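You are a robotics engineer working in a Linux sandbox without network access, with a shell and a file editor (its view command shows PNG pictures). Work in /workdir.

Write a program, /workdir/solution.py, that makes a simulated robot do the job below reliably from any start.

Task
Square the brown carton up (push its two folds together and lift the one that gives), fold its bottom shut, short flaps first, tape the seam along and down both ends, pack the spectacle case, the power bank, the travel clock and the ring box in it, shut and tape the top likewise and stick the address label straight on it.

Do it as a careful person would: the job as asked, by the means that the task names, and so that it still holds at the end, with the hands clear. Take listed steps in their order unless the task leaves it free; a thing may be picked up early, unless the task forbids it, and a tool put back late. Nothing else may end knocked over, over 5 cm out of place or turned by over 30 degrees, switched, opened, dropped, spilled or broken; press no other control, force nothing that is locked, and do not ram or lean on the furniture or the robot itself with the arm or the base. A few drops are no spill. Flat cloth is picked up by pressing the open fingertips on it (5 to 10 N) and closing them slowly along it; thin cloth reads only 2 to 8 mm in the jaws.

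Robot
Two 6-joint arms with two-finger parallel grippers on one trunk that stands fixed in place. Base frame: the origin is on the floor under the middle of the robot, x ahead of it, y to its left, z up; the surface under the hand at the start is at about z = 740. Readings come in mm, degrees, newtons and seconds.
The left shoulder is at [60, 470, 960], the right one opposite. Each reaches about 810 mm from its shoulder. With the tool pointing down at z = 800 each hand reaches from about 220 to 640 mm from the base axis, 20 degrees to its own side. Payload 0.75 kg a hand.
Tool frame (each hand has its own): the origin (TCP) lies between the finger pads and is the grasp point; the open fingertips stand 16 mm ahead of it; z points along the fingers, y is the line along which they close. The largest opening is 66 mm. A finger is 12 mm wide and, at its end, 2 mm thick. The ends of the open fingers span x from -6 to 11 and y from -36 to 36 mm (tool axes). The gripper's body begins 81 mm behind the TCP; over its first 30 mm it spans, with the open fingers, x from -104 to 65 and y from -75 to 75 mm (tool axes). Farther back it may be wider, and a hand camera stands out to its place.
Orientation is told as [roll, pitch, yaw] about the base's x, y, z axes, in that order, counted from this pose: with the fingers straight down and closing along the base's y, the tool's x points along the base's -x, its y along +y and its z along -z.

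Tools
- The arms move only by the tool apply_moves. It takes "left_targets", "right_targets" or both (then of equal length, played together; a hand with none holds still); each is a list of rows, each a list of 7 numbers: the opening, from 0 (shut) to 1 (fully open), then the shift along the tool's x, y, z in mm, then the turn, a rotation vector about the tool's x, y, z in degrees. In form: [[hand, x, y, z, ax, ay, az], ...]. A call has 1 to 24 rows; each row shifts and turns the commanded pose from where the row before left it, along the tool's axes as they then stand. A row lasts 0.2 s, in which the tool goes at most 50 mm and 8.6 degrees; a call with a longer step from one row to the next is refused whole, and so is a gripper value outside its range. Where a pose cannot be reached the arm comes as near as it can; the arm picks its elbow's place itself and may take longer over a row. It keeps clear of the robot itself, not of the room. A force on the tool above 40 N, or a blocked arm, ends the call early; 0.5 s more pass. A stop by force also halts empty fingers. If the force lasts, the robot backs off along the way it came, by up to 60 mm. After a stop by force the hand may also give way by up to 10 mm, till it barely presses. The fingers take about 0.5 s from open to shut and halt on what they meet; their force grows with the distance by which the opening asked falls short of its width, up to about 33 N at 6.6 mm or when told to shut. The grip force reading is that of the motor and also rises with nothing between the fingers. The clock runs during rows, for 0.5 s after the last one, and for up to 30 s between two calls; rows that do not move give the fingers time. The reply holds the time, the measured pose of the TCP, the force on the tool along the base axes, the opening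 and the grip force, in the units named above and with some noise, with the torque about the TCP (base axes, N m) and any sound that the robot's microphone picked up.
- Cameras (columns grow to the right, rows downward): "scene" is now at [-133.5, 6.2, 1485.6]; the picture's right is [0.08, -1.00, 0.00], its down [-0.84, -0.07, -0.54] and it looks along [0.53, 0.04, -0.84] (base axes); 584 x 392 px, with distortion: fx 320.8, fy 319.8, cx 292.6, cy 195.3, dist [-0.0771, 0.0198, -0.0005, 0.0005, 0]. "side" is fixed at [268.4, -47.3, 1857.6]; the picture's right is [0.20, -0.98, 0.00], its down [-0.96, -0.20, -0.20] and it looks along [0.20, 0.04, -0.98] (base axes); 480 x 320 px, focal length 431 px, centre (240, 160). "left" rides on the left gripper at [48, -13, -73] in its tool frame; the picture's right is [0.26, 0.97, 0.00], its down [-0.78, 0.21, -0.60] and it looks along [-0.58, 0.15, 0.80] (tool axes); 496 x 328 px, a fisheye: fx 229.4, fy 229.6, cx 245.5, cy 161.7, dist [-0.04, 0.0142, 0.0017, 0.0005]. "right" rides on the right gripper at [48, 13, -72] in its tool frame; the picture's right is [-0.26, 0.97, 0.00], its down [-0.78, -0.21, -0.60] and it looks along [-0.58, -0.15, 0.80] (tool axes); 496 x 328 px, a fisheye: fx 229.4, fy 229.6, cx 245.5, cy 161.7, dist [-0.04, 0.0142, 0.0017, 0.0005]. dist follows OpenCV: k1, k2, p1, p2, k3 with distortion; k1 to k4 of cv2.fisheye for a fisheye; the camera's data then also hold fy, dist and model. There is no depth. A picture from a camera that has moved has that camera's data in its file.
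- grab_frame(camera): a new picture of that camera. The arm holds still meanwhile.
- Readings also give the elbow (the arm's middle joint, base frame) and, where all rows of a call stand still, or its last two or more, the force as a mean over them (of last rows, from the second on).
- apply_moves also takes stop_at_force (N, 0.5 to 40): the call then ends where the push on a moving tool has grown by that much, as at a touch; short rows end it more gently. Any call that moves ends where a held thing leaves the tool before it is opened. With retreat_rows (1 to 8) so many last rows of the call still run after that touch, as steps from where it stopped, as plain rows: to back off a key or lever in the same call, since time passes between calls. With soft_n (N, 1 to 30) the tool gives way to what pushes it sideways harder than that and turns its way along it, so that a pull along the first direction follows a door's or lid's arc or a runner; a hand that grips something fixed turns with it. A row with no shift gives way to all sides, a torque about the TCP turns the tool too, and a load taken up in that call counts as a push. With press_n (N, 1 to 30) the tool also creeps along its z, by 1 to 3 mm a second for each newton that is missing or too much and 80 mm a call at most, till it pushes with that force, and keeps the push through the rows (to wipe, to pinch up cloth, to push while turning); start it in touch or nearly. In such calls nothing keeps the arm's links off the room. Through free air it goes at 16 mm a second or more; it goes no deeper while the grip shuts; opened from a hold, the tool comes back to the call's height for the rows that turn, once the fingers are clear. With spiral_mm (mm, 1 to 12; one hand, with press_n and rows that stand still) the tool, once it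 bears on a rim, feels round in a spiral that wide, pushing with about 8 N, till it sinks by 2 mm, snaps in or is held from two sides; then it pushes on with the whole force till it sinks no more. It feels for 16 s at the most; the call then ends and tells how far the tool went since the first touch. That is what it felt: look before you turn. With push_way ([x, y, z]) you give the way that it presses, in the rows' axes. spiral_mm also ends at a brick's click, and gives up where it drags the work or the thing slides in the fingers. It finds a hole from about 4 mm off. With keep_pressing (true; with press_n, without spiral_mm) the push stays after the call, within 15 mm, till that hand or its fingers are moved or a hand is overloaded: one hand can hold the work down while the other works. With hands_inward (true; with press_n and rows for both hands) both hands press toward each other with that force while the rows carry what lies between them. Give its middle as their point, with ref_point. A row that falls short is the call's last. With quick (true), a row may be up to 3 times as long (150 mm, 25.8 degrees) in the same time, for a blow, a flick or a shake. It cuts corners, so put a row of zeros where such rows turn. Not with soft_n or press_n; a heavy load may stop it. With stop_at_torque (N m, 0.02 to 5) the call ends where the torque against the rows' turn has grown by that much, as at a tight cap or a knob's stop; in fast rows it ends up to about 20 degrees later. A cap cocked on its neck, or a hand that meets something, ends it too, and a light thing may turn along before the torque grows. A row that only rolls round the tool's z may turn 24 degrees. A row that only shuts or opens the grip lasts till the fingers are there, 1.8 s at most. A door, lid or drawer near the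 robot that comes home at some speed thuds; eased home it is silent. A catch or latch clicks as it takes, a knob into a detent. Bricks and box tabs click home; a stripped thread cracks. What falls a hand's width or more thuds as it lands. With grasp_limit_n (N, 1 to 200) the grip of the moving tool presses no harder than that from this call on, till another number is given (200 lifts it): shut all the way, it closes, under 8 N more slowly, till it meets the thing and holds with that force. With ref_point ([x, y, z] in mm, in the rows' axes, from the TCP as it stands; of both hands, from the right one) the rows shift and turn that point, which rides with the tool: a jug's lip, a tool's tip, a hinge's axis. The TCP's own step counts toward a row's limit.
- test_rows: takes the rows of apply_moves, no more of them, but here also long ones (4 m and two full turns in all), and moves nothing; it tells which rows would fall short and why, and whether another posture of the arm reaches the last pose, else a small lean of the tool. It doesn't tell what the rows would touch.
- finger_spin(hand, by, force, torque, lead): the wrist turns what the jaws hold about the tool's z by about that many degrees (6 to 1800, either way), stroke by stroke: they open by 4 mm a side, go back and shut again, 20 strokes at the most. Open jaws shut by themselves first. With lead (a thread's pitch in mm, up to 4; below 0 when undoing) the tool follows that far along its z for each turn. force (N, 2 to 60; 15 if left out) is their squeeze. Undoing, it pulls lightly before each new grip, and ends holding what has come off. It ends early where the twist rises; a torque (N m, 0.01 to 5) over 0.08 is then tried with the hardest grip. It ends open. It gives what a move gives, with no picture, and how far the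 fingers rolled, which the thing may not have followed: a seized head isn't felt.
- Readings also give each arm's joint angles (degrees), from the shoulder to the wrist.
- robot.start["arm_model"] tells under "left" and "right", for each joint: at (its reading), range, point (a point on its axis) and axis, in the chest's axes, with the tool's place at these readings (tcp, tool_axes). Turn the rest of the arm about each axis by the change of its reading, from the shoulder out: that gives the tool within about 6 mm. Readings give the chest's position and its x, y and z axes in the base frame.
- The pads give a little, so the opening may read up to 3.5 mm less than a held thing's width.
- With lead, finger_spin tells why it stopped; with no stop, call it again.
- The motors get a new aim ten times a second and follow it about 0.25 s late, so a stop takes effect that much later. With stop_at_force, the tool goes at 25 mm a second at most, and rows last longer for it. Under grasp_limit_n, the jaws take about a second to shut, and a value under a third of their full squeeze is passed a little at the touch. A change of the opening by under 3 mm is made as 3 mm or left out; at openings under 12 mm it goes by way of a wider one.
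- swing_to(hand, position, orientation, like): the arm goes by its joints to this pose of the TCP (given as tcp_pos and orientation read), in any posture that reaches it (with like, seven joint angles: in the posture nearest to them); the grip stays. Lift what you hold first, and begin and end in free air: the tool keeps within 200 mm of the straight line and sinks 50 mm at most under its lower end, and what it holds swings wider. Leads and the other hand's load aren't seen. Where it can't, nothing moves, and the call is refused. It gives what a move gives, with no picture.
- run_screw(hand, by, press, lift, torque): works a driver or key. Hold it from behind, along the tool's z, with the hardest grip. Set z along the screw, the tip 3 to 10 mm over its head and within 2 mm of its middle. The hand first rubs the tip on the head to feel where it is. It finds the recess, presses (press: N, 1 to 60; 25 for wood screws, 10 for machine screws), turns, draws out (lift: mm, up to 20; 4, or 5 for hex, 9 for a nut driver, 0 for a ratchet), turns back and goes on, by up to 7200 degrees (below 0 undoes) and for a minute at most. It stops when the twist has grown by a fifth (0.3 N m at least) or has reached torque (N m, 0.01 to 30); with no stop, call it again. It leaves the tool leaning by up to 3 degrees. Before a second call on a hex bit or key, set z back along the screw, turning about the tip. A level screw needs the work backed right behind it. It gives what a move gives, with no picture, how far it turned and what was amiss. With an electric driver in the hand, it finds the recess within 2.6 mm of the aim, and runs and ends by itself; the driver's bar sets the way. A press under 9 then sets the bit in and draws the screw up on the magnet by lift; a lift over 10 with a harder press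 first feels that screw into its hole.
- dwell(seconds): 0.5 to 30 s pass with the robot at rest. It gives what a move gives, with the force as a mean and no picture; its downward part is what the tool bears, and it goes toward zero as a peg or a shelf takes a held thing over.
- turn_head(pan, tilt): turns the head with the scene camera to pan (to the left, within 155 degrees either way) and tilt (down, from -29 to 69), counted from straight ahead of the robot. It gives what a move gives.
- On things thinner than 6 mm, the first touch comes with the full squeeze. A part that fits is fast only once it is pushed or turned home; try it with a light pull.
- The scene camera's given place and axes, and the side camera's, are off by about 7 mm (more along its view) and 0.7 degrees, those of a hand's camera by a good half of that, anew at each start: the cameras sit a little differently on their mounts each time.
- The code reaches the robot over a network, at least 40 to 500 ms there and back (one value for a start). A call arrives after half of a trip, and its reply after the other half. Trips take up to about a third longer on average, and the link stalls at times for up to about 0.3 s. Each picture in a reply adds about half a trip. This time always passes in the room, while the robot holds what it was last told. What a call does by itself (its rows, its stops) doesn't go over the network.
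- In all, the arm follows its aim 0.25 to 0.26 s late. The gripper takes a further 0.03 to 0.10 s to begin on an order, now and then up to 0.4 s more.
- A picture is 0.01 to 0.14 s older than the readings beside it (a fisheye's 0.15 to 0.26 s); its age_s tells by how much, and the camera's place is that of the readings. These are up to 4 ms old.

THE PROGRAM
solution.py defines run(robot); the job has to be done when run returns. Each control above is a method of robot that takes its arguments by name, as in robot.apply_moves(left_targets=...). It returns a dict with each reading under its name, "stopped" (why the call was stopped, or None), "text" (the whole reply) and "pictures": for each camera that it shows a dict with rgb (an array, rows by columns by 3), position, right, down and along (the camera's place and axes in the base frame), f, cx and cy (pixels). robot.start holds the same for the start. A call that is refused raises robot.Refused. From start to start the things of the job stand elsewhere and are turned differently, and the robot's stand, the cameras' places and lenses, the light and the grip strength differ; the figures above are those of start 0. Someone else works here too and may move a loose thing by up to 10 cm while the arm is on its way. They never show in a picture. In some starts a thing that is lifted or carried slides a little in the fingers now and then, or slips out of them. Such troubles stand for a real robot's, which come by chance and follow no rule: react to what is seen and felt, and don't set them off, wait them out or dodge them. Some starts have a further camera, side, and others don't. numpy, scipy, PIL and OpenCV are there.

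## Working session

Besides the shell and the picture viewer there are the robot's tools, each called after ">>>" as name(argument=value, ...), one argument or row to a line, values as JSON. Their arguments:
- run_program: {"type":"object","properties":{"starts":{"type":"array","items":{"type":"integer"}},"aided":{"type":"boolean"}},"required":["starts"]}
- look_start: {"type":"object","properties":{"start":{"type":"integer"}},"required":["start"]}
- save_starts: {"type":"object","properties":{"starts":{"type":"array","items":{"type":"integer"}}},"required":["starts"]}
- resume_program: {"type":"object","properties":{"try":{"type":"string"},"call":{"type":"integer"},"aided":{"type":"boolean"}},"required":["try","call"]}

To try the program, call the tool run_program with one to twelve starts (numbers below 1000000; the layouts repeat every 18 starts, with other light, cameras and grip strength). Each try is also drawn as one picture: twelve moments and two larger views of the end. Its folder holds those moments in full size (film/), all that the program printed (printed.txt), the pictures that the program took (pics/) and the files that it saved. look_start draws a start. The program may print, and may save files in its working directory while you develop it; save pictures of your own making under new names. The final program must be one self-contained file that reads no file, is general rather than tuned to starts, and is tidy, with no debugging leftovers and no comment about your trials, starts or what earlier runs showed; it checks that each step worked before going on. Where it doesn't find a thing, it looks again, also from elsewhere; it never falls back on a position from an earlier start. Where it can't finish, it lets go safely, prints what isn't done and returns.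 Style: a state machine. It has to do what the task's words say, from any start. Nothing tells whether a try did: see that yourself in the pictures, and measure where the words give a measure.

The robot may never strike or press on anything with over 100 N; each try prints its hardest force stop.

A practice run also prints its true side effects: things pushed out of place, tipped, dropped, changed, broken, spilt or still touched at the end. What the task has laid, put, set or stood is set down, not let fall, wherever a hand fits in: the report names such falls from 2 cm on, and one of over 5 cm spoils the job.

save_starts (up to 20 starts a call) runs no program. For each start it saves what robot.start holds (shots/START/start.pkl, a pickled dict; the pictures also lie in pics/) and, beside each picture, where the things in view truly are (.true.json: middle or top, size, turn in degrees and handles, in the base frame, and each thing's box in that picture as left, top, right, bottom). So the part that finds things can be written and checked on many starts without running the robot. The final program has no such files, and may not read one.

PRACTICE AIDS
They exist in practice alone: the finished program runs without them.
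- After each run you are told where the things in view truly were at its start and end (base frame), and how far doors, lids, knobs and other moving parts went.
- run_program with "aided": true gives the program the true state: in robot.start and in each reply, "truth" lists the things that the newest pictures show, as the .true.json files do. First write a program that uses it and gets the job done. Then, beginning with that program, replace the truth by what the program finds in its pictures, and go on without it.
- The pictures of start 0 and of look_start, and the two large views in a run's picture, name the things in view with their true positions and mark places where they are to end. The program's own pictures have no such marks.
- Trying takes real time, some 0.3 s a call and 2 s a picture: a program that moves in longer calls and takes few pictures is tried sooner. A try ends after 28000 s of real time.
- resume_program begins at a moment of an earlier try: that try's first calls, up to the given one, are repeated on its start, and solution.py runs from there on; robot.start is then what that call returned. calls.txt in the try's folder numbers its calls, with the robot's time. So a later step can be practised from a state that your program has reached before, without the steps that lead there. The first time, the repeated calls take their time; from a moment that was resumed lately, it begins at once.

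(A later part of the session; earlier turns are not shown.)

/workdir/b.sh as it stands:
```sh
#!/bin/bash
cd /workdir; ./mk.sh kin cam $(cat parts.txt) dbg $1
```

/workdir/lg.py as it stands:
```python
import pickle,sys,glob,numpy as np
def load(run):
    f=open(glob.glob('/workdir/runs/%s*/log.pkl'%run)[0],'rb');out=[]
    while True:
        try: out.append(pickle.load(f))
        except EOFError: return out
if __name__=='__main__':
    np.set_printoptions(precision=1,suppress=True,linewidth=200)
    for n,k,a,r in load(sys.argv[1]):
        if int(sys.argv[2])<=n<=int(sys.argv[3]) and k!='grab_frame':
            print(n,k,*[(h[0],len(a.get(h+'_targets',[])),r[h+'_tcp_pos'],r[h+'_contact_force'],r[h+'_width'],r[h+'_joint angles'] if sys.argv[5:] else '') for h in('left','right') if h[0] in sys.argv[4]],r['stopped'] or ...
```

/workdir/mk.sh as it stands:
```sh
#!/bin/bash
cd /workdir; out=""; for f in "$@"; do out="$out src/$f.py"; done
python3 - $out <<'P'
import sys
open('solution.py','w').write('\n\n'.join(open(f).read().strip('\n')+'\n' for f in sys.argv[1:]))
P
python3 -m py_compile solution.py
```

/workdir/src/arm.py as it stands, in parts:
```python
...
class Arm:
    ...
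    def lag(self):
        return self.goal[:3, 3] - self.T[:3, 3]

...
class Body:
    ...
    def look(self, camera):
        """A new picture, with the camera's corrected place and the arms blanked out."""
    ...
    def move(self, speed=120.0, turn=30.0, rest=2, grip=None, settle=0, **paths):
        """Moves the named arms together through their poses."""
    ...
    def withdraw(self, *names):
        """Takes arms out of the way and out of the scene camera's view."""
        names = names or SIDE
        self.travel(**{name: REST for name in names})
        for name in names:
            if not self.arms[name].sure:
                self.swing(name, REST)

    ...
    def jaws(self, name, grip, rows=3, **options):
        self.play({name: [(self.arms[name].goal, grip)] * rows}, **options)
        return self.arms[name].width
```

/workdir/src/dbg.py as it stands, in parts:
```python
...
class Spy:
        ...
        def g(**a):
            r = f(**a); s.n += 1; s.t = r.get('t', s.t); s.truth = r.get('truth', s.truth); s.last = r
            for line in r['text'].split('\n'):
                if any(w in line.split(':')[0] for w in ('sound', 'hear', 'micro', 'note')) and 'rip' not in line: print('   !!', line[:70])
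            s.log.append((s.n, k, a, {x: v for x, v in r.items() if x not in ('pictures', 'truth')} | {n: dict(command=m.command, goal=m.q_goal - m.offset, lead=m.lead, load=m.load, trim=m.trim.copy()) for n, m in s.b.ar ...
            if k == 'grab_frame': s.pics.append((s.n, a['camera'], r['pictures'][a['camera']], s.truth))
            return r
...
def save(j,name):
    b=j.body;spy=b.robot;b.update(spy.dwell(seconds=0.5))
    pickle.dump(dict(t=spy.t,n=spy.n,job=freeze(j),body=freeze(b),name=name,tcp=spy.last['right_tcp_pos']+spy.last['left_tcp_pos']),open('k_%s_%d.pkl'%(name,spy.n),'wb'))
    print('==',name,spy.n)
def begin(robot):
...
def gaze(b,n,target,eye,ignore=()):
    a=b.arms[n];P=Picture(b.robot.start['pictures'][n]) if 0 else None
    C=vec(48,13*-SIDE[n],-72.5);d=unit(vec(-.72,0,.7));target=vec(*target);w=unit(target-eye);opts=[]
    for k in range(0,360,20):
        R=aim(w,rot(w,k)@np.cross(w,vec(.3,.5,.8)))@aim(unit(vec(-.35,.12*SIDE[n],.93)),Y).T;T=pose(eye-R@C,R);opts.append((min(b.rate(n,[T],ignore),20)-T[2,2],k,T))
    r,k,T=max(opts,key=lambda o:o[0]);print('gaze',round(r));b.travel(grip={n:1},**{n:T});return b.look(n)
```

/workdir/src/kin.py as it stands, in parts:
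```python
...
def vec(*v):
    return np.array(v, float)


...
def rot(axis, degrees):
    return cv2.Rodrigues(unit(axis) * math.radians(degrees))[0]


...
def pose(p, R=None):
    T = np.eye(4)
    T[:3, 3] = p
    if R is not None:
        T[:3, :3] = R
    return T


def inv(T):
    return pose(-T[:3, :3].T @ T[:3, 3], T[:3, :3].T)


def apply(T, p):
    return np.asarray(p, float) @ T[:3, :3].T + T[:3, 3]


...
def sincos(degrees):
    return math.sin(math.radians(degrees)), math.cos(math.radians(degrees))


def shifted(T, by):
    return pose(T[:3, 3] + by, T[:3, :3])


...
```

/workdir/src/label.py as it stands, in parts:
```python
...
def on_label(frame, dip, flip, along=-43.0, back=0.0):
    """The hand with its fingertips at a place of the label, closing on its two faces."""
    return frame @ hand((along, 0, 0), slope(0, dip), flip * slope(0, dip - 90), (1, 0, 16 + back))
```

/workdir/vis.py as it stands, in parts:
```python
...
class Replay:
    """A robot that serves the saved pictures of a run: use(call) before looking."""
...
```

View /workdir/v/m.png

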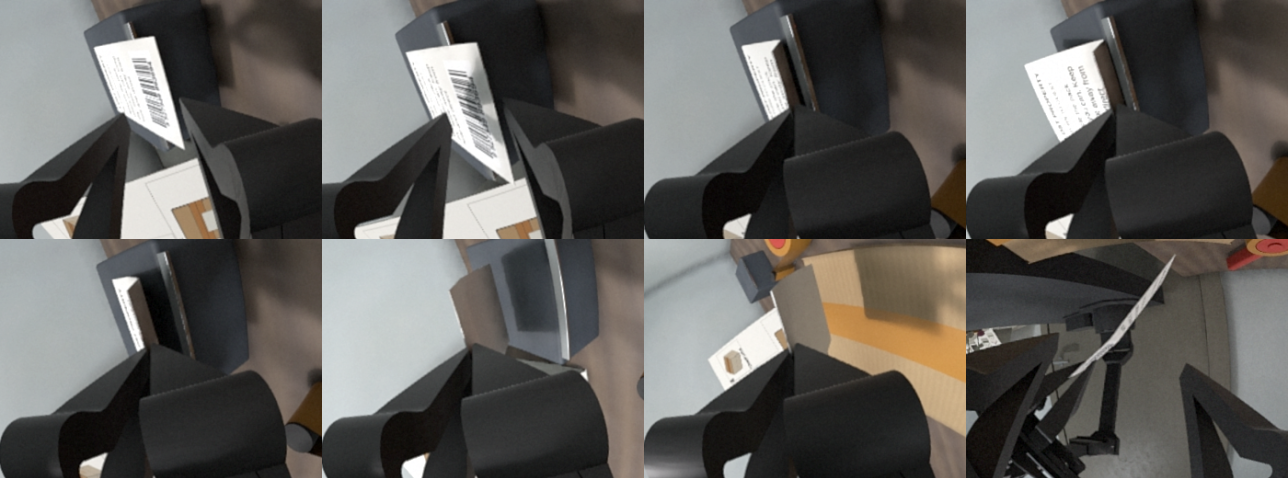

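```bash
cd /workdir; cat > src/e43.py <<'EOF'
def run(robot):
    j,s=begin(robot);b=j.body;R=b.right;c=j.carton;f=-1
    F=c.rim@pose((0,44,2.5),rot(Z,180));base=on_label(F,35,f)
    at=lambda a,r=99.,up=0:shifted(base,F[:3,:3]@vec(100-r*sincos(a)[1],0,r*sincos(a)[0]+up))
    tl=lambda s:print(s,R.width,R.lag().round(),R.force.round(),[(apply(inv(c.rim),t['centre']).round(),t['yaw'],t['tilt'],t['foot_top_z']) for t in b.robot.truth or [] if 'address' in t['name']])
    p=apply(F,(0,0,15));gaze(b,'left',p,p-175*c.rim[:3,1]+45*Z)
    b.move(right=at(46,up=15),speed=40,settle=1.5)
    for a in (46,36,24,12,4):
        b.move(right=at(a),speed=15);b.look('left');tl(a)
    save(j,'laid')
    b.jaws('right',.12,4);b.look('left');tl('open')
    for k in (12,35):
        b.move(right=shifted(at(4),F[:3,:3]@vec(-k,0,3+k*.15)),speed=15);b.look('left');tl(k)
    b.move(right=shifted(R.goal,70*Z));b.withdraw('right');b.look('left');tl('end');save(j,'free')
EOF
./b.sh e43; python3 mock.py 089_start12 650 | cut -c1-60| tail -4
```

```text
35 7.92 [ 0. -0.  0.] [0. 0. 0.] [(array([-446.,   81.,  -28
end 7.92 [ 0. -0. -0.] [0. 0. 0.] [(array([-446.,   81.,  -2
== free 685
mock done t=1581 calls=37
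```

>>> resume_program(
  try="089_start12",
  call=650,
  aided=true,
)

```text
start 12: the program ran to its end; ended at 1605 s after 36 calls; force stops 0; side effects: none; picture: runs/090_start12/film.png
truly, at the start (base frame, mm): brown carton middle [353.0, 62.0, 742.0], turned -79.0 degrees; spectacle case middle [350.0, 266.0, 757.0], turned -17.0 degrees; brown carton inside top [309.0, 54.0, 828.0], turned -79.0 degrees; power bank middle [438.0, 388.0, 751.0], turned -66.0 degrees; travel clock middle [487.0, 261.0, 753.0], turned 83.0 degrees; ring box middle [609.0, 309.0, 757.0], turned 79.0 degrees; address label middle [725.0, -362.0, 815.0], turned -100.0 degrees; brown carton back bottom flap middle [293.0, -122.0, 752.0], turned to 0.0 degrees (shut 90.0, open 0.0); brown carton front bottom flap middle [261.0, 45.0, 742.0], turned to 0.0 degrees (shut 90.0, open 0.0); brown carton back wall middle [385.0, -105.0, 752.0], turned to 178.0 degrees (shut 90.0, open 0.0); brown carton left bottom flap middle [258.0, 80.0, 749.0], turned to 0.0 degrees (shut 90.0, open 0.0); brown carton left wall middle [347.0, 97.0, 749.0], turned to 2.0 degrees (shut 90.0, open 0.0); brown carton back top flap middle [477.0, -87.0, 752.0], turned to 0.0 degrees (shut 90.0, open 0.0); brown carton front top flap middle [445.0, 80.0, 742.0], turned to 0.0 degrees (shut 90.0, open 0.0); brown carton left top flap middle [435.0, 113.0, 749.0], turned to 0.0 degrees (shut 90.0, open 0.0); red tape gun middle [503.0, -365.0, 769.0], turned 50.0 degrees
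truly, at the end (base frame, mm): brown carton middle [335.0, -134.0, 792.0], turned 148.0 degrees; address label middle [357.0, -98.0, 845.0], turned -122.0 degrees; brown carton back top flap middle [403.0, -23.0, 843.0], turned to 89.9 degrees (shut 90.0, open 0.0); brown carton front top flap middle [357.0, -98.0, 843.0], turned to 89.9 degrees (shut 90.0, open 0.0); brown carton right top flap middle [313.0, -19.0, 839.0], turned to 89.7 degrees (shut 90.0, open 0.0); brown carton left top flap middle [447.0, -102.0, 839.0], turned to 89.7 degrees (shut 90.0, open 0.0); brown carton back wall middle [426.0, 14.0, 792.0], turned to 90.1 degrees (shut 90.0, open 0.0); brown carton right wall middle [276.0, 4.0, 792.0], turned to 89.9 degrees (shut 90.0, open 0.0); brown carton left wall middle [484.0, -124.0, 792.0], turned to 89.9 degrees (shut 90.0, open 0.0); red tape gun middle [504.0, -361.0, 769.0], turned 50.0 degrees; carton leaflet middle [819.0, -35.0, 873.0], turned -87.0 degrees
truly, parts that move: brown carton back bottom flap turns from 90 (shut) to 0 (open) degrees: 0 at the start, 0 to 0 on the way, 0 at the end; brown carton front bottom flap turns from 90 (shut) to 0 (open) degrees: 0 at the start, 0 to 0 on the way, 0 at the end; brown carton back wall turns from 90 (shut) to 0 (open) degrees: 178 at the start, 90.1 to 178 on the way, 90.1 at the end; brown carton left bottom flap turns from 90 (shut) to 0 (open) degrees: 0 at the start, 0 to 0 on the way, 0 at the end; brown carton left wall turns from 90 (shut) to 0 (open) degrees: 2 at the start, 2 to 89.9 on the way, 89.9 at the end; brown carton back top flap turns from 90 (shut) to 0 (open) degrees: 0 at the start, 0 to 90.2 on the way, 89.9 at the end; brown carton front top flap turns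 from 90 (shut) to 0 (open) degrees: 0 at the start, 0 to 90.1 on the way, 89.9 at the end; brown carton left top flap turns from 90 (shut) to 0 (open) degrees: 0 at the start, 0 to 89.9 on the way, 89.7 at the end
resumed 089_start12/k_held_650.pkl 0.5
gaze 21
46 0.0 [ 1.  1. -0.] [-1. -3. -1.] [(array([-13.,  46.,  42.]), -122.0, 47, [845.0, 924.0])]
36 0.0 [-0.  2. -0.] [-1. -3. -1.] [(array([-9., 46., 35.]), -122.0, 37, [845.0, 911.0])]
24 0.0 [0. 2. 0.] [ 1.  0. -1.] [(array([-3., 46., 26.]), -122.0, 25, [845.0, 893.0])]
12 0.0 [-1.  1. -1.] [-0. -5. -1.] [(array([ 1., 46., 17.]), -122.0, 9, [845.0, 875.0])]
4 0.0 [-1.  2. -7.] [-0. -2.  4.] [(array([ 1., 46., 13.]), -122.0, 0, [845.0, 866.0])]
== laid 671
open 8.1 [-1.  2. -7.] [1. 4. 0.] [(array([ 3., 46., 11.]), -122.0, 0, [845.0, 863.0])]
12 8.1 [ 0.  2. -3.] [-1. -3.  1.] [(array([ 4., 47.,  8.]), -122.0, 0, [845.0, 857.0])]
35 8.1 [ 1.  1. -0.] [-0.  3. -1.] [(array([ 5., 46.,  2.]), -122.0, 0, [845.0, 846.0])]
end 8.1 [-3. -0. -1.] [ 2. -0.  2.] [(array([ 5., 46.,  2.]), -122.0, 0, [845.0, 846.0])]
== free 686
```

```bash
cd /workdir; cat > a1.py <<'EOF'
from vis import *
r=Replay('090','089');g=lambda f:(255*(cv2.imread(f)/255.)**.8).astype('uint8')
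I=[cv2.resize(g(r.files[k])[0:200,110:380],None,fx=1.19,fy=1.19,interpolation=cv2.INTER_CUBIC) for k in (1,3,4,5,6,7,8,9)]
cv2.imwrite('v/m.png',np.vstack([np.hstack(I[:4]),np.hstack(I[4:])]))
EOF
python3 a1.py
```

```text
(no output)
```

View /workdir/v/m.png

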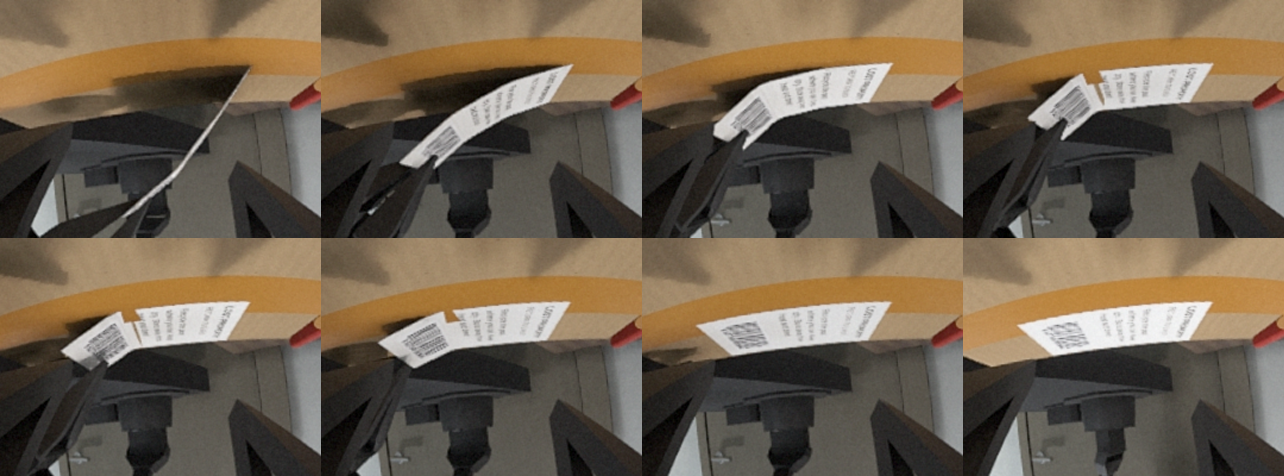

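```bash
cd /workdir; cat b.sh parts.txt; wc -l src/*.py | tail -80; cat src/job.py
```

```text
#!/bin/bash
cd /workdir; ./mk.sh kin cam $(cat parts.txt) dbg $1
see arm cal carton square carry fold gun tape goods label job
  326 src/arm.py
  113 src/cal.py
   57 src/cam.py
  107 src/carry.py
   70 src/carton.py
   78 src/dbg.py
   10 src/e27.py
   13 src/e28.py
    2 src/e29.py
    2 src/e30.py
   12 src/e31.py
   20 src/e32.py
   22 src/e33.py
    4 src/e34.py
   27 src/e35.py
    2 src/e36.py
   14 src/e37.py
    2 src/e38.py
    6 src/e39.py
    7 src/e40.py
    8 src/e41.py
   15 src/e42.py
   14 src/e43.py
   61 src/fold.py
  134 src/goods.py
   74 src/gun.py
  135 src/job.py
  179 src/kin.py
   29 src/label.py
  195 src/see.py
  110 src/square.py
  113 src/tape.py
 1961 total
class Job:
    """The state machine: each state is a method that does one step, checks it and names the next state."""

    def __init__(self, robot):
        self.body = Body(robot)
        self.carton = self.found = self.gun = self.packing = None
        self.unpacked = list(GOODS)
        self.tries = collections.Counter()

    def find(self, expected=None, **doubts):
        """Takes the hands away and looks for the carton."""
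        self.carton = expected or self.carton
        self.body.obstacles["carton"] = self.carton.bounds()
        world(self.body, self.carton)
        self.body.withdraw()
        self.carton = see_carton(self.body, self.carton, **doubts)
        return self.carton

    def confirm(self):
        """Makes sure that the carton has stayed where it was while the hands came to it."""
        seen = see_carton(self.body, self.carton)
        if distance(seen.frame, self.carton.frame) > 14:
            self.carton = seen
            raise Failed("the carton was moved")

    def start(self):
        body = self.body
        body.robot.turn_head(pan=0, tilt=50)
        body.obstacles["table"] = pose((500, 0, 770)), vec(500, 700, 60)
        body.joints({name: REST for name in SIDE})
        for name in SIDE:
            body.swing(name, REST)
        self.carton = Carton(LYING, *calibrate(body), 2)
        del body.obstacles["table"]
        self.found = self.find()
        return "square"

    def square(self):
        carton = self.carton
        if carton.shear > 78:
            return "stand"
        way = Squaring(self.body, carton, self.found, self.tries["square"] - 1)
        way.hover()
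        self.confirm()
        self.find((crack if way.flat else bend)(self.body, way, REP(self)), shear=12)
        return "square"

    def move_carton(self, frames, end, result, least=-99):
        paths, room = plan_carry(self.body, frames, end)
        if room < least:
            return False
        self.body.travel(grip=1, **paths)
        self.confirm()
        carry(self.body, paths)
        self.find(result, shear=5)
        return True

    def stand(self):
        carton = self.carton
        there = np.linalg.norm(carton.x[:3] - OPEN_GROUND) < 25
        if self.move_carton(stand_frames(carton, STAND), -1, Carton(INVERTED, *STAND, 90), -99 if there else 12):
            return "bench"
        self.move_carton(slide_frames(carton, OPEN_GROUND), -1, Carton(LYING, *OPEN_GROUND, carton.shear))
        return "stand"

    def bench(self):
        carton = self.carton
        if np.abs((carton.x[:3] - BENCH) / (14, 14, 3.5)).max() < 1:
            return "fold_short"
        self.move_carton(slide_frames(carton, BENCH), 1, Carton(carton.stance, *BENCH, carton.shear))
        return "bench"

    def fold_short(self):
        way = ShortFold(self.body, self.carton)
        way.hover()
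        self.confirm()
        print('short', way.fold(REP(self)))
        self.find(self.carton.with_flaps(0, 87), shear=3, flaps=3)
        return "fold_long"

    def fold_long(self):
        way = LongFold(self.body, self.carton)
        way.hover()
        self.confirm()
        print('long', way.fold(REP(self)))
        self.find(self.carton.with_flaps(53, 88), shear=3, flaps=8)
        return "take_gun"

    def take_gun(self):
        self.gun = take_gun(self.body)
        return "tape"

    def tape(self):
        way = Taping(self.body, self.carton)
        way.hover()
        self.confirm()
        way.tape()
        self.carton = self.carton.with_flaps(90, 90)
        self.body.obstacles["carton"] = self.carton.bounds()
        self.body.withdraw("left")
        return "lay_gun"

    def lay_gun(self):
        lay_gun(self.body, self.gun)
        self.find()
        return "flip" if self.carton.stance == INVERTED else "label"

    def flip(self):
        way = Flip(self.body, self.carton)
        way.hover()
        self.confirm()
        way.turn(REP(self))
        self.find(Carton(UPRIGHT, *PACKING), shear=1, flaps=3)
        return "take_good"

    def take_good(self):
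        body, picture = self.body, self.body.look("scene")
        places = [see_good(body, good, picture) for good in self.unpacked]
        for good, place in zip(self.unpacked, places):
            if place is not None:
                body.obstacles[good.name] = good.lying(*place), good.half
        if places[0] is None:
            raise Failed("the %s is not in sight" % self.unpacked[0].name)
        self.packing = Packing(body, self.unpacked[0])
        self.packing.take(places[0], self.carton)
        del body.obstacles[self.unpacked[0].name]
        return "stow"

    def stow(self):
        self.packing.hover(self.carton)
        self.confirm()
        self.packing.set_down(self.carton)
        del self.unpacked[0]
        self.find()
        return "take_good" if self.unpacked else "bench"
```

```bash
cd /workdir; cat src/label.py src/e42.py src/e43.py src/dbg.py src/e41.py
```

```text
LABEL = [(np.eye(4), vec(57, 38, 0.3))]
FEEDER = (pose((26, 0, -38)), vec(56, 52, 37))


def label_view(body, picture):
    red, yellow, light = against_card(body, picture)
    return picture, ramp(light, 0.0, 0.3) * ramp(-red - yellow, 0.1, 0.3)


def label_lying(x, y, yaw):
    """The frame of the label on its feeder; its free end is the one toward the robot."""
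    return pose((x, y, TABLE + 75), rot(Z, wrap(yaw, 180)))


def see_label(body, camera, guess=None):
    view = label_view(body, body.look(camera))
    if guess is None:
        guess = locate(view, LABEL, TABLE + 75, range(-90, 90, 6), (np.abs(PLAN - (640, -420)) < (180, 170)).all(2))[:3]
    reaches = (4, 3, 3) if camera == "scene" else (24, 12, 6, 3)
    fit = Fit(lambda x: (placed(label_lying(*x), LABEL), None), [view], guess, (10, 10, 5), reaches)
    print('  label', camera, fit.x.round(1), '%.2f/%d' % (fit.share, fit.agreed))
    if fit.share < 0.4:
        raise Failed("the label is not where it should be")
    return fit.x


def on_label(frame, dip, flip, along=-43.0, back=0.0):
    """The hand with its fingertips at a place of the label, closing on its two faces."""
    return frame @ hand((along, 0, 0), slope(0, dip), flip * slope(0, dip - 90), (1, 0, 16 + back))
def run(robot):
    j,s=begin(robot);b=j.body;R=b.right;c=j.carton;R.carry()
    if type(robot).__name__=='Mock': robot.others();robot.things['label']=(placed(label_lying(725,-362,-10),LABEL),(240,240,240))
    x=see_label(b,'scene');F=label_lying(*x);f=max((1,-1),key=lambda f:R.kin.plan([on_label(F,35,f)])[1]);print(f)
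    b.travel(grip={'right':1},right=[on_label(F,55,f,-25,100),on_label(F,35,f)])
    F=label_lying(*see_label(b,'right',x))
    b.move(right=on_label(F,35,f,back=35),grip=.4,speed=60,settle=1.5);b.look('right')
    b.move(right=on_label(F,35,f),speed=20,settle=1.2);b.look('right');save(j,'at')
    tl=lambda:print(R.width,R.lag().round(),[(t['name'][:18],t['centre'],t['yaw'],t['tilt'],t['foot_top_z']) for t in b.robot.truth or [] if 'address' in t['name']])
    b.jaws('right',0,5);b.look('right');tl()
    for h in (10,35,90):
        b.move(right=shifted(on_label(F,35,f),h*Z),speed=20);b.look('right');tl()
    b.obstacles['carton']=c.bounds();R.held=[apply(inv(on_label(np.eye(4),0,f)),LABEL[0][1]*CORNERS)]
    T=shifted(on_label(c.rim@pose((0,44,4),rot(Z,180)),35,f),120*Z);b.travel(right=T,rate=35);R.held=[];b.look('right');tl()
    p=apply(T,(0,0,50));gaze(b,'left',p,p-170*c.rim[:3,1]+10*Z);tl();save(j,'held')
def run(robot):
    j,s=begin(robot);b=j.body;R=b.right;c=j.carton;f=-1
    F=c.rim@pose((0,44,2.5),rot(Z,180));base=on_label(F,35,f)
    at=lambda a,r=99.,up=0:shifted(base,F[:3,:3]@vec(100-r*sincos(a)[1],0,r*sincos(a)[0]+up))
    tl=lambda s:print(s,R.width,R.lag().round(),R.force.round(),[(apply(inv(c.rim),t['centre']).round(),t['yaw'],t['tilt'],t['foot_top_z']) for t in b.robot.truth or [] if 'address' in t['name']])
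    p=apply(F,(0,0,15));gaze(b,'left',p,p-175*c.rim[:3,1]+45*Z)
    b.move(right=at(46,up=15),speed=40,settle=1.5)
    for a in (46,36,24,12,4):
        b.move(right=at(a),speed=15);b.look('left');tl(a)
    save(j,'laid')
    b.jaws('right',.12,4);b.look('left');tl('open')
    for k in (12,35):
        b.move(right=shifted(at(4),F[:3,:3]@vec(-k,0,3+k*.15)),speed=15);b.look('left');tl(k)
    b.move(right=shifted(R.goal,70*Z));b.withdraw('right');b.look('left');tl('end');save(j,'free')
import pickle, glob, os, json
np.set_printoptions(precision=1, suppress=True, linewidth=200)
class Spy:
    def __init__(s, robot):
        s.r = robot; s.start = robot.start; s.Refused = robot.Refused; s.n = 0; s.t = robot.start['t']
        s.truth = robot.start.get('truth'); s.log = []; s.pics = []
    def __getattr__(s, k):
        f = getattr(s.r, k)
        def g(**a):
            r = f(**a); s.n += 1; s.t = r.get('t', s.t); s.truth = r.get('truth', s.truth); s.last = r
            for line in r['text'].split('\n'):
                if any(w in line.split(':')[0] for w in ('sound', 'hear', 'micro', 'note')) and 'rip' not in line: print('   !!', line[:70])
            s.log.append((s.n, k, a, {x: v for x, v in r.items() if x not in ('pictures', 'truth')} | {n: dict(command=m.command, goal=m.q_goal - m.offset, lead=m.lead, load=m.load, trim=m.trim.copy()) for n, m in s.b.arms.items()})); pickle.dump(s.log[-1], open('log.pkl', 'ab'))
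            if k == 'grab_frame': s.pics.append((s.n, a['camera'], r['pictures'][a['camera']], s.truth))
            return r
        return g
def T_(spy, name):
    for t in spy.truth or []:
        if t['name'] == name or t['name'] == 'brown carton ' + name: return t
def freeze(o):
    if isinstance(o,dict): return {k:freeze(v) for k,v in o.items()}
    if isinstance(o,(list,tuple)): return type(o)(freeze(v) for v in o)
    if type(o).__name__=='Good': return {'__g':o.name}
    if type(o).__name__ in globals() and hasattr(o,'__dict__') and not isinstance(o,np.ndarray): return {'__c':type(o).__name__,**{k:freeze(v) for k,v in o.__dict__.items() if k not in('robot','body','left','right','arm')}}
    return o
def thaw(o,into=None):
    if isinstance(o,dict):
        if '__g' in o: return [g for g in GOODS if g.name==o['__g']][0]
        d={k:thaw(v) for k,v in o.items() if k!='__c'}
        if '__c' not in o: return d
        x=into or object.__new__(globals()[o['__c']]);x.__dict__.update(d);return x
    return type(o)(thaw(v) for v in o) if isinstance(o,(list,tuple)) else o
def restore(j,c):
    b=j.body;fresh=dict(b.obstacles);thaw(c['job'],j);thaw(c['body'],b);b.left,b.right=b.arms['left'],b.arms['right'];b.obstacles.update(fresh);j.packing and j.packing.__dict__.update(body=b,arm=b.left);j.tries=collections.Counter(j.tries);b.card={k:v if np.ndim(v) else vec(.21,v,4.86) for k,v in b.card.items()}
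def save(j,name):
    b=j.body;spy=b.robot;b.update(spy.dwell(seconds=0.5))
    pickle.dump(dict(t=spy.t,n=spy.n,job=freeze(j),body=freeze(b),name=name,tcp=spy.last['right_tcp_pos']+spy.last['left_tcp_pos']),open('k_%s_%d.pkl'%(name,spy.n),'wb'))
    print('==',name,spy.n)
def begin(robot):
    spy=Spy(robot);j=Job(spy);spy.b=j.body
    if type(robot).__name__=='Mock': robot.body=j.body;robot.job=j;Taping.roller=lambda s:((inv(s.rim)@s.body.right.goal@s.body.right.grasp@np.r_[ROLLER,1])[:3:2],vec(0,0))
    if spy.t==0: return j,'start'
    best=None
    for f in [robot.file] if type(robot).__name__=='Mock' else sorted(glob.glob('/workdir/runs/*/k_*.pkl'),reverse=True):
        try: c=pickle.load(open(f,'rb'))
        except Exception: continue
        d=abs(c['t']-spy.t)+np.linalg.norm(np.subtract(c['tcp'],list(robot.start['right_tcp_pos'])+list(robot.start['left_tcp_pos'])))
        if best is None or d<best[0]-.05: best=(d,f,c)
    d,f,c=best;assert d<14,'NO CHECKPOINT';restore(j,c);spy.n=c['n'];j.body.update(robot.start);world(j.body,j.carton)
    print('resumed',f[14:],round(d,1));return j,c['name']
def steps(j,state,until,most=44):
    for _ in range(most):
        if state in until.split() or not hasattr(j,state): break
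        j.tries[state]+=1
        try: state=getattr(j,state)()
        except Failed as e: print('FAILED',state,e,'call',j.body.robot.n);return
        save(j,state)
    return state
def REP(j,*look,show=0): return reporter(j.body,look,show)
def true_flat(truth):
    t={t['name'][13:]:t for t in truth if t['name'].startswith('brown')}
    yaw=t['inside']['yaw'];return np.r_[vec(*t['inside']['top'][:2])+rot(Z,yaw+90)[:2,:2]@vec(45,-85),yaw+90]
def tr(b):
    d={t['name'][13:]:t for t in b.robot.truth or [] if t['name'].startswith('brown')};c=T_(b.robot,'brown carton')
    return ' '.join('%g'%d[k]['now'] for k in ('left wall','right wall') if k in d)[:5],c and (np.round(c['centre']).astype(int).tolist(),round(c['yaw']),round(c['tilt']))
def reporter(b,look=(),show=True):
    def rep(s):
        if s in look: b.look('scene')
        if show or s in look: print('#%d'%b.robot.n,s if isinstance(s,str) else round(s),*['%s F%s'%(a.lag().round().astype(int),a.force.round().astype(int)) for a in b.arms.values()],*(tr(b) if s in look else()))
    return rep
def world(b,c):
    if type(b.robot.r).__name__=='Mock': b.robot.r.world=c.boxes()
def gaze(b,n,target,eye,ignore=()):
    a=b.arms[n];P=Picture(b.robot.start['pictures'][n]) if 0 else None
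    C=vec(48,13*-SIDE[n],-72.5);d=unit(vec(-.72,0,.7));target=vec(*target);w=unit(target-eye);opts=[]
    for k in range(0,360,20):
        R=aim(w,rot(w,k)@np.cross(w,vec(.3,.5,.8)))@aim(unit(vec(-.35,.12*SIDE[n],.93)),Y).T;T=pose(eye-R@C,R);opts.append((min(b.rate(n,[T],ignore),20)-T[2,2],k,T))
    r,k,T=max(opts,key=lambda o:o[0]);print('gaze',round(r));b.travel(grip={n:1},**{n:T});return b.look(n)
def peek(b,n,c,side):
    gaze(b,n,apply(c.rim,(side*124,0,-35)),apply(c.rim,(side*260,-20-20*side,100)));b.withdraw(n)
def run(robot):
    j,s=begin(robot);b=j.body
    for end in('flip','label'):
        s=steps(j,s,end)
        if s!=end: return
        peek(b,'right',j.carton,-1);peek(b,'left',j.carton,1)
```

```bash
cd /workdir; cat src/arm.py
```

```text
GIVE = vec(0.38, 0.187, 0.105, 0.6, 0.55, 2.0)
PLAY = vec(0.15, 0.55, 0.24, 0.09, 0.16, 0.17)
RUB = vec(0.08, 0.068, 0.037, 0.1, 0.1, 0.2)
OPENING = 66.0
TICK = 0.2
PARK = vec(5, -8, 92)
REST = vec(-10, -20, 80, 0, 90, 0)
HAND_POINTS = np.array([(x, y * side, z) for side in (-1, 1) for x, y, z in (
    (0, 35, 16), (-28, 55, -50), (26, 55, -50), (-25, 75, -81), (25, 75, -81), (-25, 75, -105), (25, 75, -105),
    (65, 25, -73), (65, 25, -95), (-104, 25, -95), (-104, 25, -145), (-28, 28, -200), (28, 28, -200))], float)


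def gap(points, frame, half):
    """How far points lie outside a box; negative inside it."""
    beyond = np.abs((points - frame[:3, 3]) @ frame[:3, :3]) - half
    return np.linalg.norm(np.maximum(beyond, 0), axis=1) + np.minimum(beyond.max(1), 0)


class Failed(Exception):
    """A step did not work out."""


class Arm:
    """One arm in true coordinates: its commands allow for the joints' offsets, sag and friction."""

    def __init__(self, name, reply):
        self.name = name
        self.kin = self.nominal = Kinematics(name)
        self.offset, self.mount = np.zeros(6), np.eye(4)
        self.read(reply)
        self.grip = round(self.width / OPENING, 2)
        self.push = np.zeros(3)
        self.carry()
        self.anchor()

    def read(self, reply):
        n = self.name
        self.sensed = pose(reply[n + "_tcp_pos"], from_rpy(reply[n + "_orientation"]))
        self.angles = np.delete(reply[n + "_joint angles"], 2)
        self.q = self.angles + self.offset
        self.T = self.kin.fk(self.q) @ inv(self.nominal.fk(self.angles)) @ self.sensed
        self.width = reply[n + "_width"]
        self.force = vec(*reply.get(n + "_mean force", reply[n + "_contact_force"]))

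    def carry(self, weight=0.0, middle=(0, 0, 0), held=(), contact=(0, 0, 16)):
        """Notes what the hand holds: its weight and middle, its parts' corners and where it touches the work."""
        self.weight, self.middle, self.held, self.contact = weight, vec(*middle), list(held), vec(*contact)

    def anchor(self, command=None):
        """Starts anew from a known command, or from the likely one where a stop has changed it."""
        self.sure = command is not None
        sag = GIVE * self.kin.effort(self.q, [(self.middle, self.weight * Z)])
        self.command = command.copy() if self.sure else self.nominal.fk(self.angles + sag)
        self.goal, self.q_goal, self.still = self.T.copy(), self.q.copy(), 0
        self.load, self.trim, self.lead = np.zeros(3), np.zeros(6), np.zeros(6)
        self.bent = self.nominal.ik(self.command, self.angles)[0] + self.offset

    def adjust(self, errors):
        """Takes over the errors of the six joints, of the camera's mount and of the arm's base."""
        change = errors[:6] - self.offset
        self.offset, self.mount, self.kin = errors[:6], nudge(errors[6:12]), Kinematics(self.name, errors[12:17])
        self.q, self.q_goal, self.bent = self.q + change, self.q_goal + change, self.bent + change
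        self.T, self.goal = self.kin.fk(self.q), self.kin.fk(self.q_goal)

    def lag(self):
        return self.goal[:3, 3] - self.T[:3, 3]

    def row(self, goal, grip):
        if goal.ndim == 1:
            q, short, goal = goal, 0, self.kin.fk(goal)
        else:
            q, short = self.kin.ik(goal, self.q_goal)
        if (short > 1 or (q < LOW).any() or (q > HIGH).any()) and not self.__dict__.get('warned'): print('LIMIT', self.name, q, round(short))
        self.warned = short > 1 or (q < LOW).any() or (q > HIGH).any()
        change = self.push - self.load
        self.load = self.load + change * min(1.0, 5.0 / max(np.linalg.norm(change), 1e-9))
        torque = self.kin.effort(q, [(self.middle, self.weight * Z), (self.contact, self.load)])
        bent, band = q + GIVE * torque + self.trim, PLAY + RUB * np.abs(torque)
        self.still = self.still + 1 if np.abs(bent - self.bent).max() < 1e-3 else 0
        self.lead = np.clip(self.lead + 6 * (bent - self.bent) / band, -1, 1) * (self.still < 2)
        self.goal, self.q_goal, self.bent, self.grip = goal, q, bent, grip
        step = inv(self.command) @ self.nominal.fk(bent + self.lead * band - self.offset)
        shift, turn = step[:3, 3], rotvec(step[:3, :3])
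        scale = min(1.0, 49.5 / max(np.linalg.norm(shift), 1e-9), 8.5 / max(np.linalg.norm(turn), 1e-9))
        self.command = self.command @ pose(shift * scale, from_rotvec(turn * scale))
        return [float(v) for v in (grip, *(shift * scale), *(turn * scale))]

    def correct(self):
        self.trim += np.clip(0.7 * (self.q_goal - self.kin.ik(self.T, self.q)[0]), -1, 1)


class Body:
    """Both arms and the cameras."""

    def __init__(self, robot):
        self.robot = robot
        self.arms = {name: Arm(name, robot.start) for name in SIDE}
        self.left, self.right = self.arms["left"], self.arms["right"]
        self.head, self.card, self.heard = np.eye(4), {}, []
        self.obstacles = {"deck": (pose((0, 0, 733)), vec(180, 700, 100)),
                          "leaflet": (pose((815, 0, 840)), vec(100, 200, 200)),
                          "goods": (pose((500, 420, 675)), vec(250, 250, 100)),
                          "tools": (pose((550, -500, 715)), vec(250, 230, 100))}

    def update(self, reply):
        for arm in self.arms.values():
            arm.read(reply)
        self.heard += re.findall(r"\w+", " ".join(re.findall("^heard:(.*)", reply["text"], re.M)))
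        return reply

    def wait(self, seconds):
        self.update(self.robot.dwell(seconds=seconds))

    def look(self, camera):
        """A new picture, with the camera's corrected place and the arms blanked out."""
        if camera in self.arms:
            self.wait(0.5)
        picture = Picture(self.robot.grab_frame(camera=camera)["pictures"][camera])
        picture.camera, picture.given = camera, picture.T
        if camera in self.arms:
            arm = self.arms[camera]
            picture.angles = arm.angles
            picture.given = inv(arm.nominal.fk(arm.angles)) @ picture.T
            picture.T = arm.kin.fk(arm.q) @ picture.given @ arm.mount
        else:
            picture.T = picture.T @ self.head
        for arm in self.arms.values():
            T, joints, _ = arm.kin.chain(arm.q)
            for side in (-1, 1):
                hide(picture, apply(T, finger_points(arm.width, side)), 7 if arm.name == camera else 3)
            for part in arm.held:
                hide(picture, apply(T, part))
            if arm.name != camera:
                hide(picture, apply(T, HAND_POINTS[HAND_POINTS[:, 2] < -60]))
                for a, b in (joints[1:3], joints[2:4]):
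                    for p in np.linspace(a, b, 5):
                        hide(picture, p + 42 * CORNERS)
        return picture

    def play(self, steps, knocks=1, **options):
        """Runs lists of (pose, grip) for one arm or both; False where a stop that was asked for ended them."""
        count = max(len(s) for s in steps.values())
        steps = {name: s + s[-1:] * (count - len(s)) for name, s in steps.items()}
        for first in range(0, count, 24):
            rows = {name + "_targets": [self.arms[name].row(*step) for step in s[first:first + 24]]
                    for name, s in steps.items()}
            reply = self.update(self.robot.apply_moves(**rows, **options))
            if not reply["stopped"]:
                continue
            print("stopped:", reply["stopped"][:110])
            row = re.search(r"row (\d+)", reply["stopped"])
            done = min(first + (int(row.group(1)) if row else 1), count) - 1
            rest = {name: steps[name][done:] if name in steps else [(arm.goal, arm.grip)]
                    for name, arm in self.arms.items()}
            for arm in self.arms.values():
                arm.anchor()
            if "stop_at_force" in options:
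                return False
            return self.resume(rest, knocks)
        return True

    def resume(self, steps, knocks):
        """Goes on gently after a knock that has left the hands close to their way."""
        for name, rest in steps.items():
            arm, (goal, grip) = self.arms[name], rest[0]
            goal = arm.kin.fk(goal) if goal.ndim == 1 else goal
            if not knocks or distance(arm.T, goal) > 30:
                self.left.push = self.right.push = np.zeros(3)
                raise Failed("an arm was stopped")
            steps[name] = [(blend(arm.T, goal, s), grip) for s in np.linspace(0, 1, 12)] + rest + rest[-1:] * 2
        return self.play(steps, knocks - 1)

    def opening(self, name, grip):
        grip = grip.get(name) if isinstance(grip, dict) else grip
        return self.arms[name].grip if grip is None else grip

    def move(self, speed=120.0, turn=30.0, rest=2, grip=None, settle=0, **paths):
        """Moves the named arms together through their poses."""
        options = {k: paths.pop(k) for k in list(paths) if k not in SIDE}
        paths = {n: [self.arms[n].goal] + (list(p) if isinstance(p, list) else [p]) for n, p in paths.items()}
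        legs = max(len(p) for p in paths.values())
        paths = {n: p + p[-1:] * (legs - len(p)) for n, p in paths.items()}
        times = [0.0]
        for i in range(1, legs):
            times.append(times[-1] + max(1e-3, *(max(
                np.linalg.norm(p[i][:3, 3] - p[i - 1][:3, 3]) / speed,
                np.linalg.norm(rotvec(p[i - 1][:3, :3].T @ p[i][:3, :3])) / turn) for p in paths.values())))
        count = int(math.ceil(times[-1] / TICK))
        where = np.interp(np.arange(1, count + 1) / count * times[-1], times, np.arange(legs))
        steps = {}
        for n, p in paths.items():
            g = self.opening(n, grip)
            poses = [blend(p[min(int(w), legs - 2)], p[min(int(w), legs - 2) + 1], w - min(int(w), legs - 2))
                     for w in where]
            steps[n] = [(T, g) for T in poses + poses[-1:] * rest]
        done = self.play(steps, **options)
        if done and settle:
            self.settle(*paths, within=settle)
        return done

    def travel(self, rate=50.0, grip=None, settle=0, **paths):
        """Takes the named arms to where their paths begin, in postures that suit the whole paths."""
        ends = {}
        for n, path in paths.items():
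            arm, path = self.arms[n], path if isinstance(path, list) else [path]
            ends[n], room = (path[0], 90) if path[0].ndim == 1 else arm.kin.plan(path, arm.q_goal)
            if room < 4: print('ROOM', n, room, ends[n])
            arm.trim[:] = 0
        flips = [n for n, q in ends.items() if q[4] * self.arms[n].q_goal[4] < 0]
        self.steer({n: np.r_[PARK, self.arms[n].q_goal[3:]] for n in flips}, rate, grip)
        for n in flips:
            self.swing(n, np.r_[PARK, ends[n][3:]])
        self.steer(ends, rate, grip)
        if settle:
            self.settle(*paths, within=settle)

    def steer(self, ends, rate, grip):
        routes = [self.route(self.arms[n], q) for n, q in ends.items()]
        for leg in zip(*routes):
            self.joints(dict(zip(ends, leg)), rate, grip)

    def route(self, arm, end):
        """The shortest of some joint paths by two waypoints that keeps off the obstacles."""
        start, checked = arm.q_goal, {}
        tips = [(arm.kin.fk(q), self.clearance(arm, q)) for q in (start, end)]

        def waypoints(q):
            lifted = [arm.kin.lifted(q, up, back) for up in (50, 110, 200) for back in (0, 90)]
            return [q] + lifted + [np.r_[PARK, q[3:]]]

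        def spare(a, b):
            key = a.tobytes() + b.tobytes()
            if key not in checked:
                stages = np.linspace(a, b, 2 + int(np.abs((a - b) * vec(3, 3, 2, 1, 1, 1)).max() / 8))
                checked[key] = min(self.clearance(arm, q) + 6 - min(
                    38, *(free + 0.25 * distance(T, arm.kin.fk(q)) for T, free in tips)) for q in stages)
            return checked[key]

        ways = [(a, b, end) for a in waypoints(start) for b in waypoints(end)]
        ways.sort(key=lambda w: sum(np.abs((a - b) * vec(2, 2, 1.6, 1, 1, 1)).max() + 10 * (a != b).any()
                                    for a, b in zip((start,) + w, w)))
        for way in ways:
            if all(spare(a, b) >= 0 for a, b in ((start, way[0]), way[1:], way[:2])):
                return way
        way = max(ways, key=lambda w: min(spare(a, b) for a, b in zip((start,) + w, w)))
        print('TIGHT', arm.name, [round(spare(a, b)) for a, b in zip((start,) + way, way)])
        return way

    def rate(self, name, path, ignore=("carton",)):
        """The least room that an arm has on a path, from its joints' limits and from obstacles."""
        arm = self.arms[name]
        q, room = arm.kin.plan(path)
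        for T in path if room > 0 else ():
            q = arm.kin.ik(T, q)[0]
            room = min(room, self.clearance(arm, q, ignore) + 5)
        return room

    def clearance(self, arm, q, ignore=()):
        """The least distance from an arm with these joints to the things it has to keep off."""
        T, joints, _ = arm.kin.chain(q)
        forearm = np.linspace(joints[3], joints[2], 6) - 30 * Z
        points = np.vstack([apply(T, np.vstack([HAND_POINTS, *arm.held])), forearm])
        gaps = [gap(points, *box).min() for key, box in self.obstacles.items() if key not in ignore]
        return min(gaps + [points[:, 2].min() - 740])

    def joints(self, ends, rate=50.0, grip=None):
        sweep = max(np.abs((q - self.arms[n].q_goal) * vec(2, 2, 1.6, 1, 1, 1)).max() for n, q in ends.items())
        turn = max(np.abs(q - self.arms[n].q_goal).sum() for n, q in ends.items())
        if sweep < 1:
            return
        shares = np.linspace(0, 1, int(math.ceil(max(sweep * 1.3, turn * 0.9) / rate / TICK)) + 2)[1:]
        steps = {}
        for n, q in ends.items():
            arm = self.arms[n]
            stages = [arm.q_goal + s * (q - arm.q_goal) for s in shares]
            steps[n] = [(s, self.opening(n, grip)) for s in stages + stages[-1:] * 2]
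        self.play(steps)
        for n, q in ends.items():
            if np.abs(self.arms[n].q - q).max() > 6:
                print('POSTURE', n, self.arms[n].q, q)
                self.swing(n, q)

    def swing(self, name, q):
        arm = self.arms[name]
        aimed = q + GIVE * arm.kin.effort(q, [(arm.middle, arm.weight * Z)]) - arm.offset
        T = arm.nominal.fk(aimed)
        reply = self.update(self.robot.swing_to(hand=name, position=T[:3, 3].tolist(),
                                                orientation=to_rpy(T[:3, :3]).tolist(),
                                                like=np.insert(aimed, 2, 0).tolist()))
        if reply["stopped"] or np.abs(arm.q - q).max() > 6:
            for each in self.arms.values():
                each.anchor()
            raise Failed("the %s arm did not reach its posture" % name)
        arm.anchor(T)
        arm.goal, arm.q_goal = arm.kin.fk(q), q.copy()

    def withdraw(self, *names):
        """Takes arms out of the way and out of the scene camera's view."""
        names = names or SIDE
        self.travel(**{name: REST for name in names})
        for name in names:
            if not self.arms[name].sure:
                self.swing(name, REST)

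    def settle(self, *names, within=1.5):
        for _ in range(4):
            off = [self.arms[n] for n in names if np.linalg.norm(self.arms[n].lag()) > within]
            if not off:
                return
            for arm in off:
                arm.correct()
            self.play({arm.name: [(arm.goal, arm.grip)] * 3 for arm in off})

    def bear(self, most, **ways):
        """Pushes the harder along these ways, up to a force, the more the hands fall short of their poses."""
        for _ in range(4):
            short = {n: self.arms[n].lag() @ way for n, way in ways.items()}
            if max(short.values()) < 2:
                return
            for n, way in ways.items():
                self.arms[n].push = self.arms[n].push + way * np.clip(0.7 * short[n], 0, most - self.arms[n].push @ way)
            self.move(rest=3, **{n: self.arms[n].goal for n in ways})

    def jaws(self, name, grip, rows=3, **options):
        self.play({name: [(self.arms[name].goal, grip)] * rows}, **options)
        return self.arms[name].width
```

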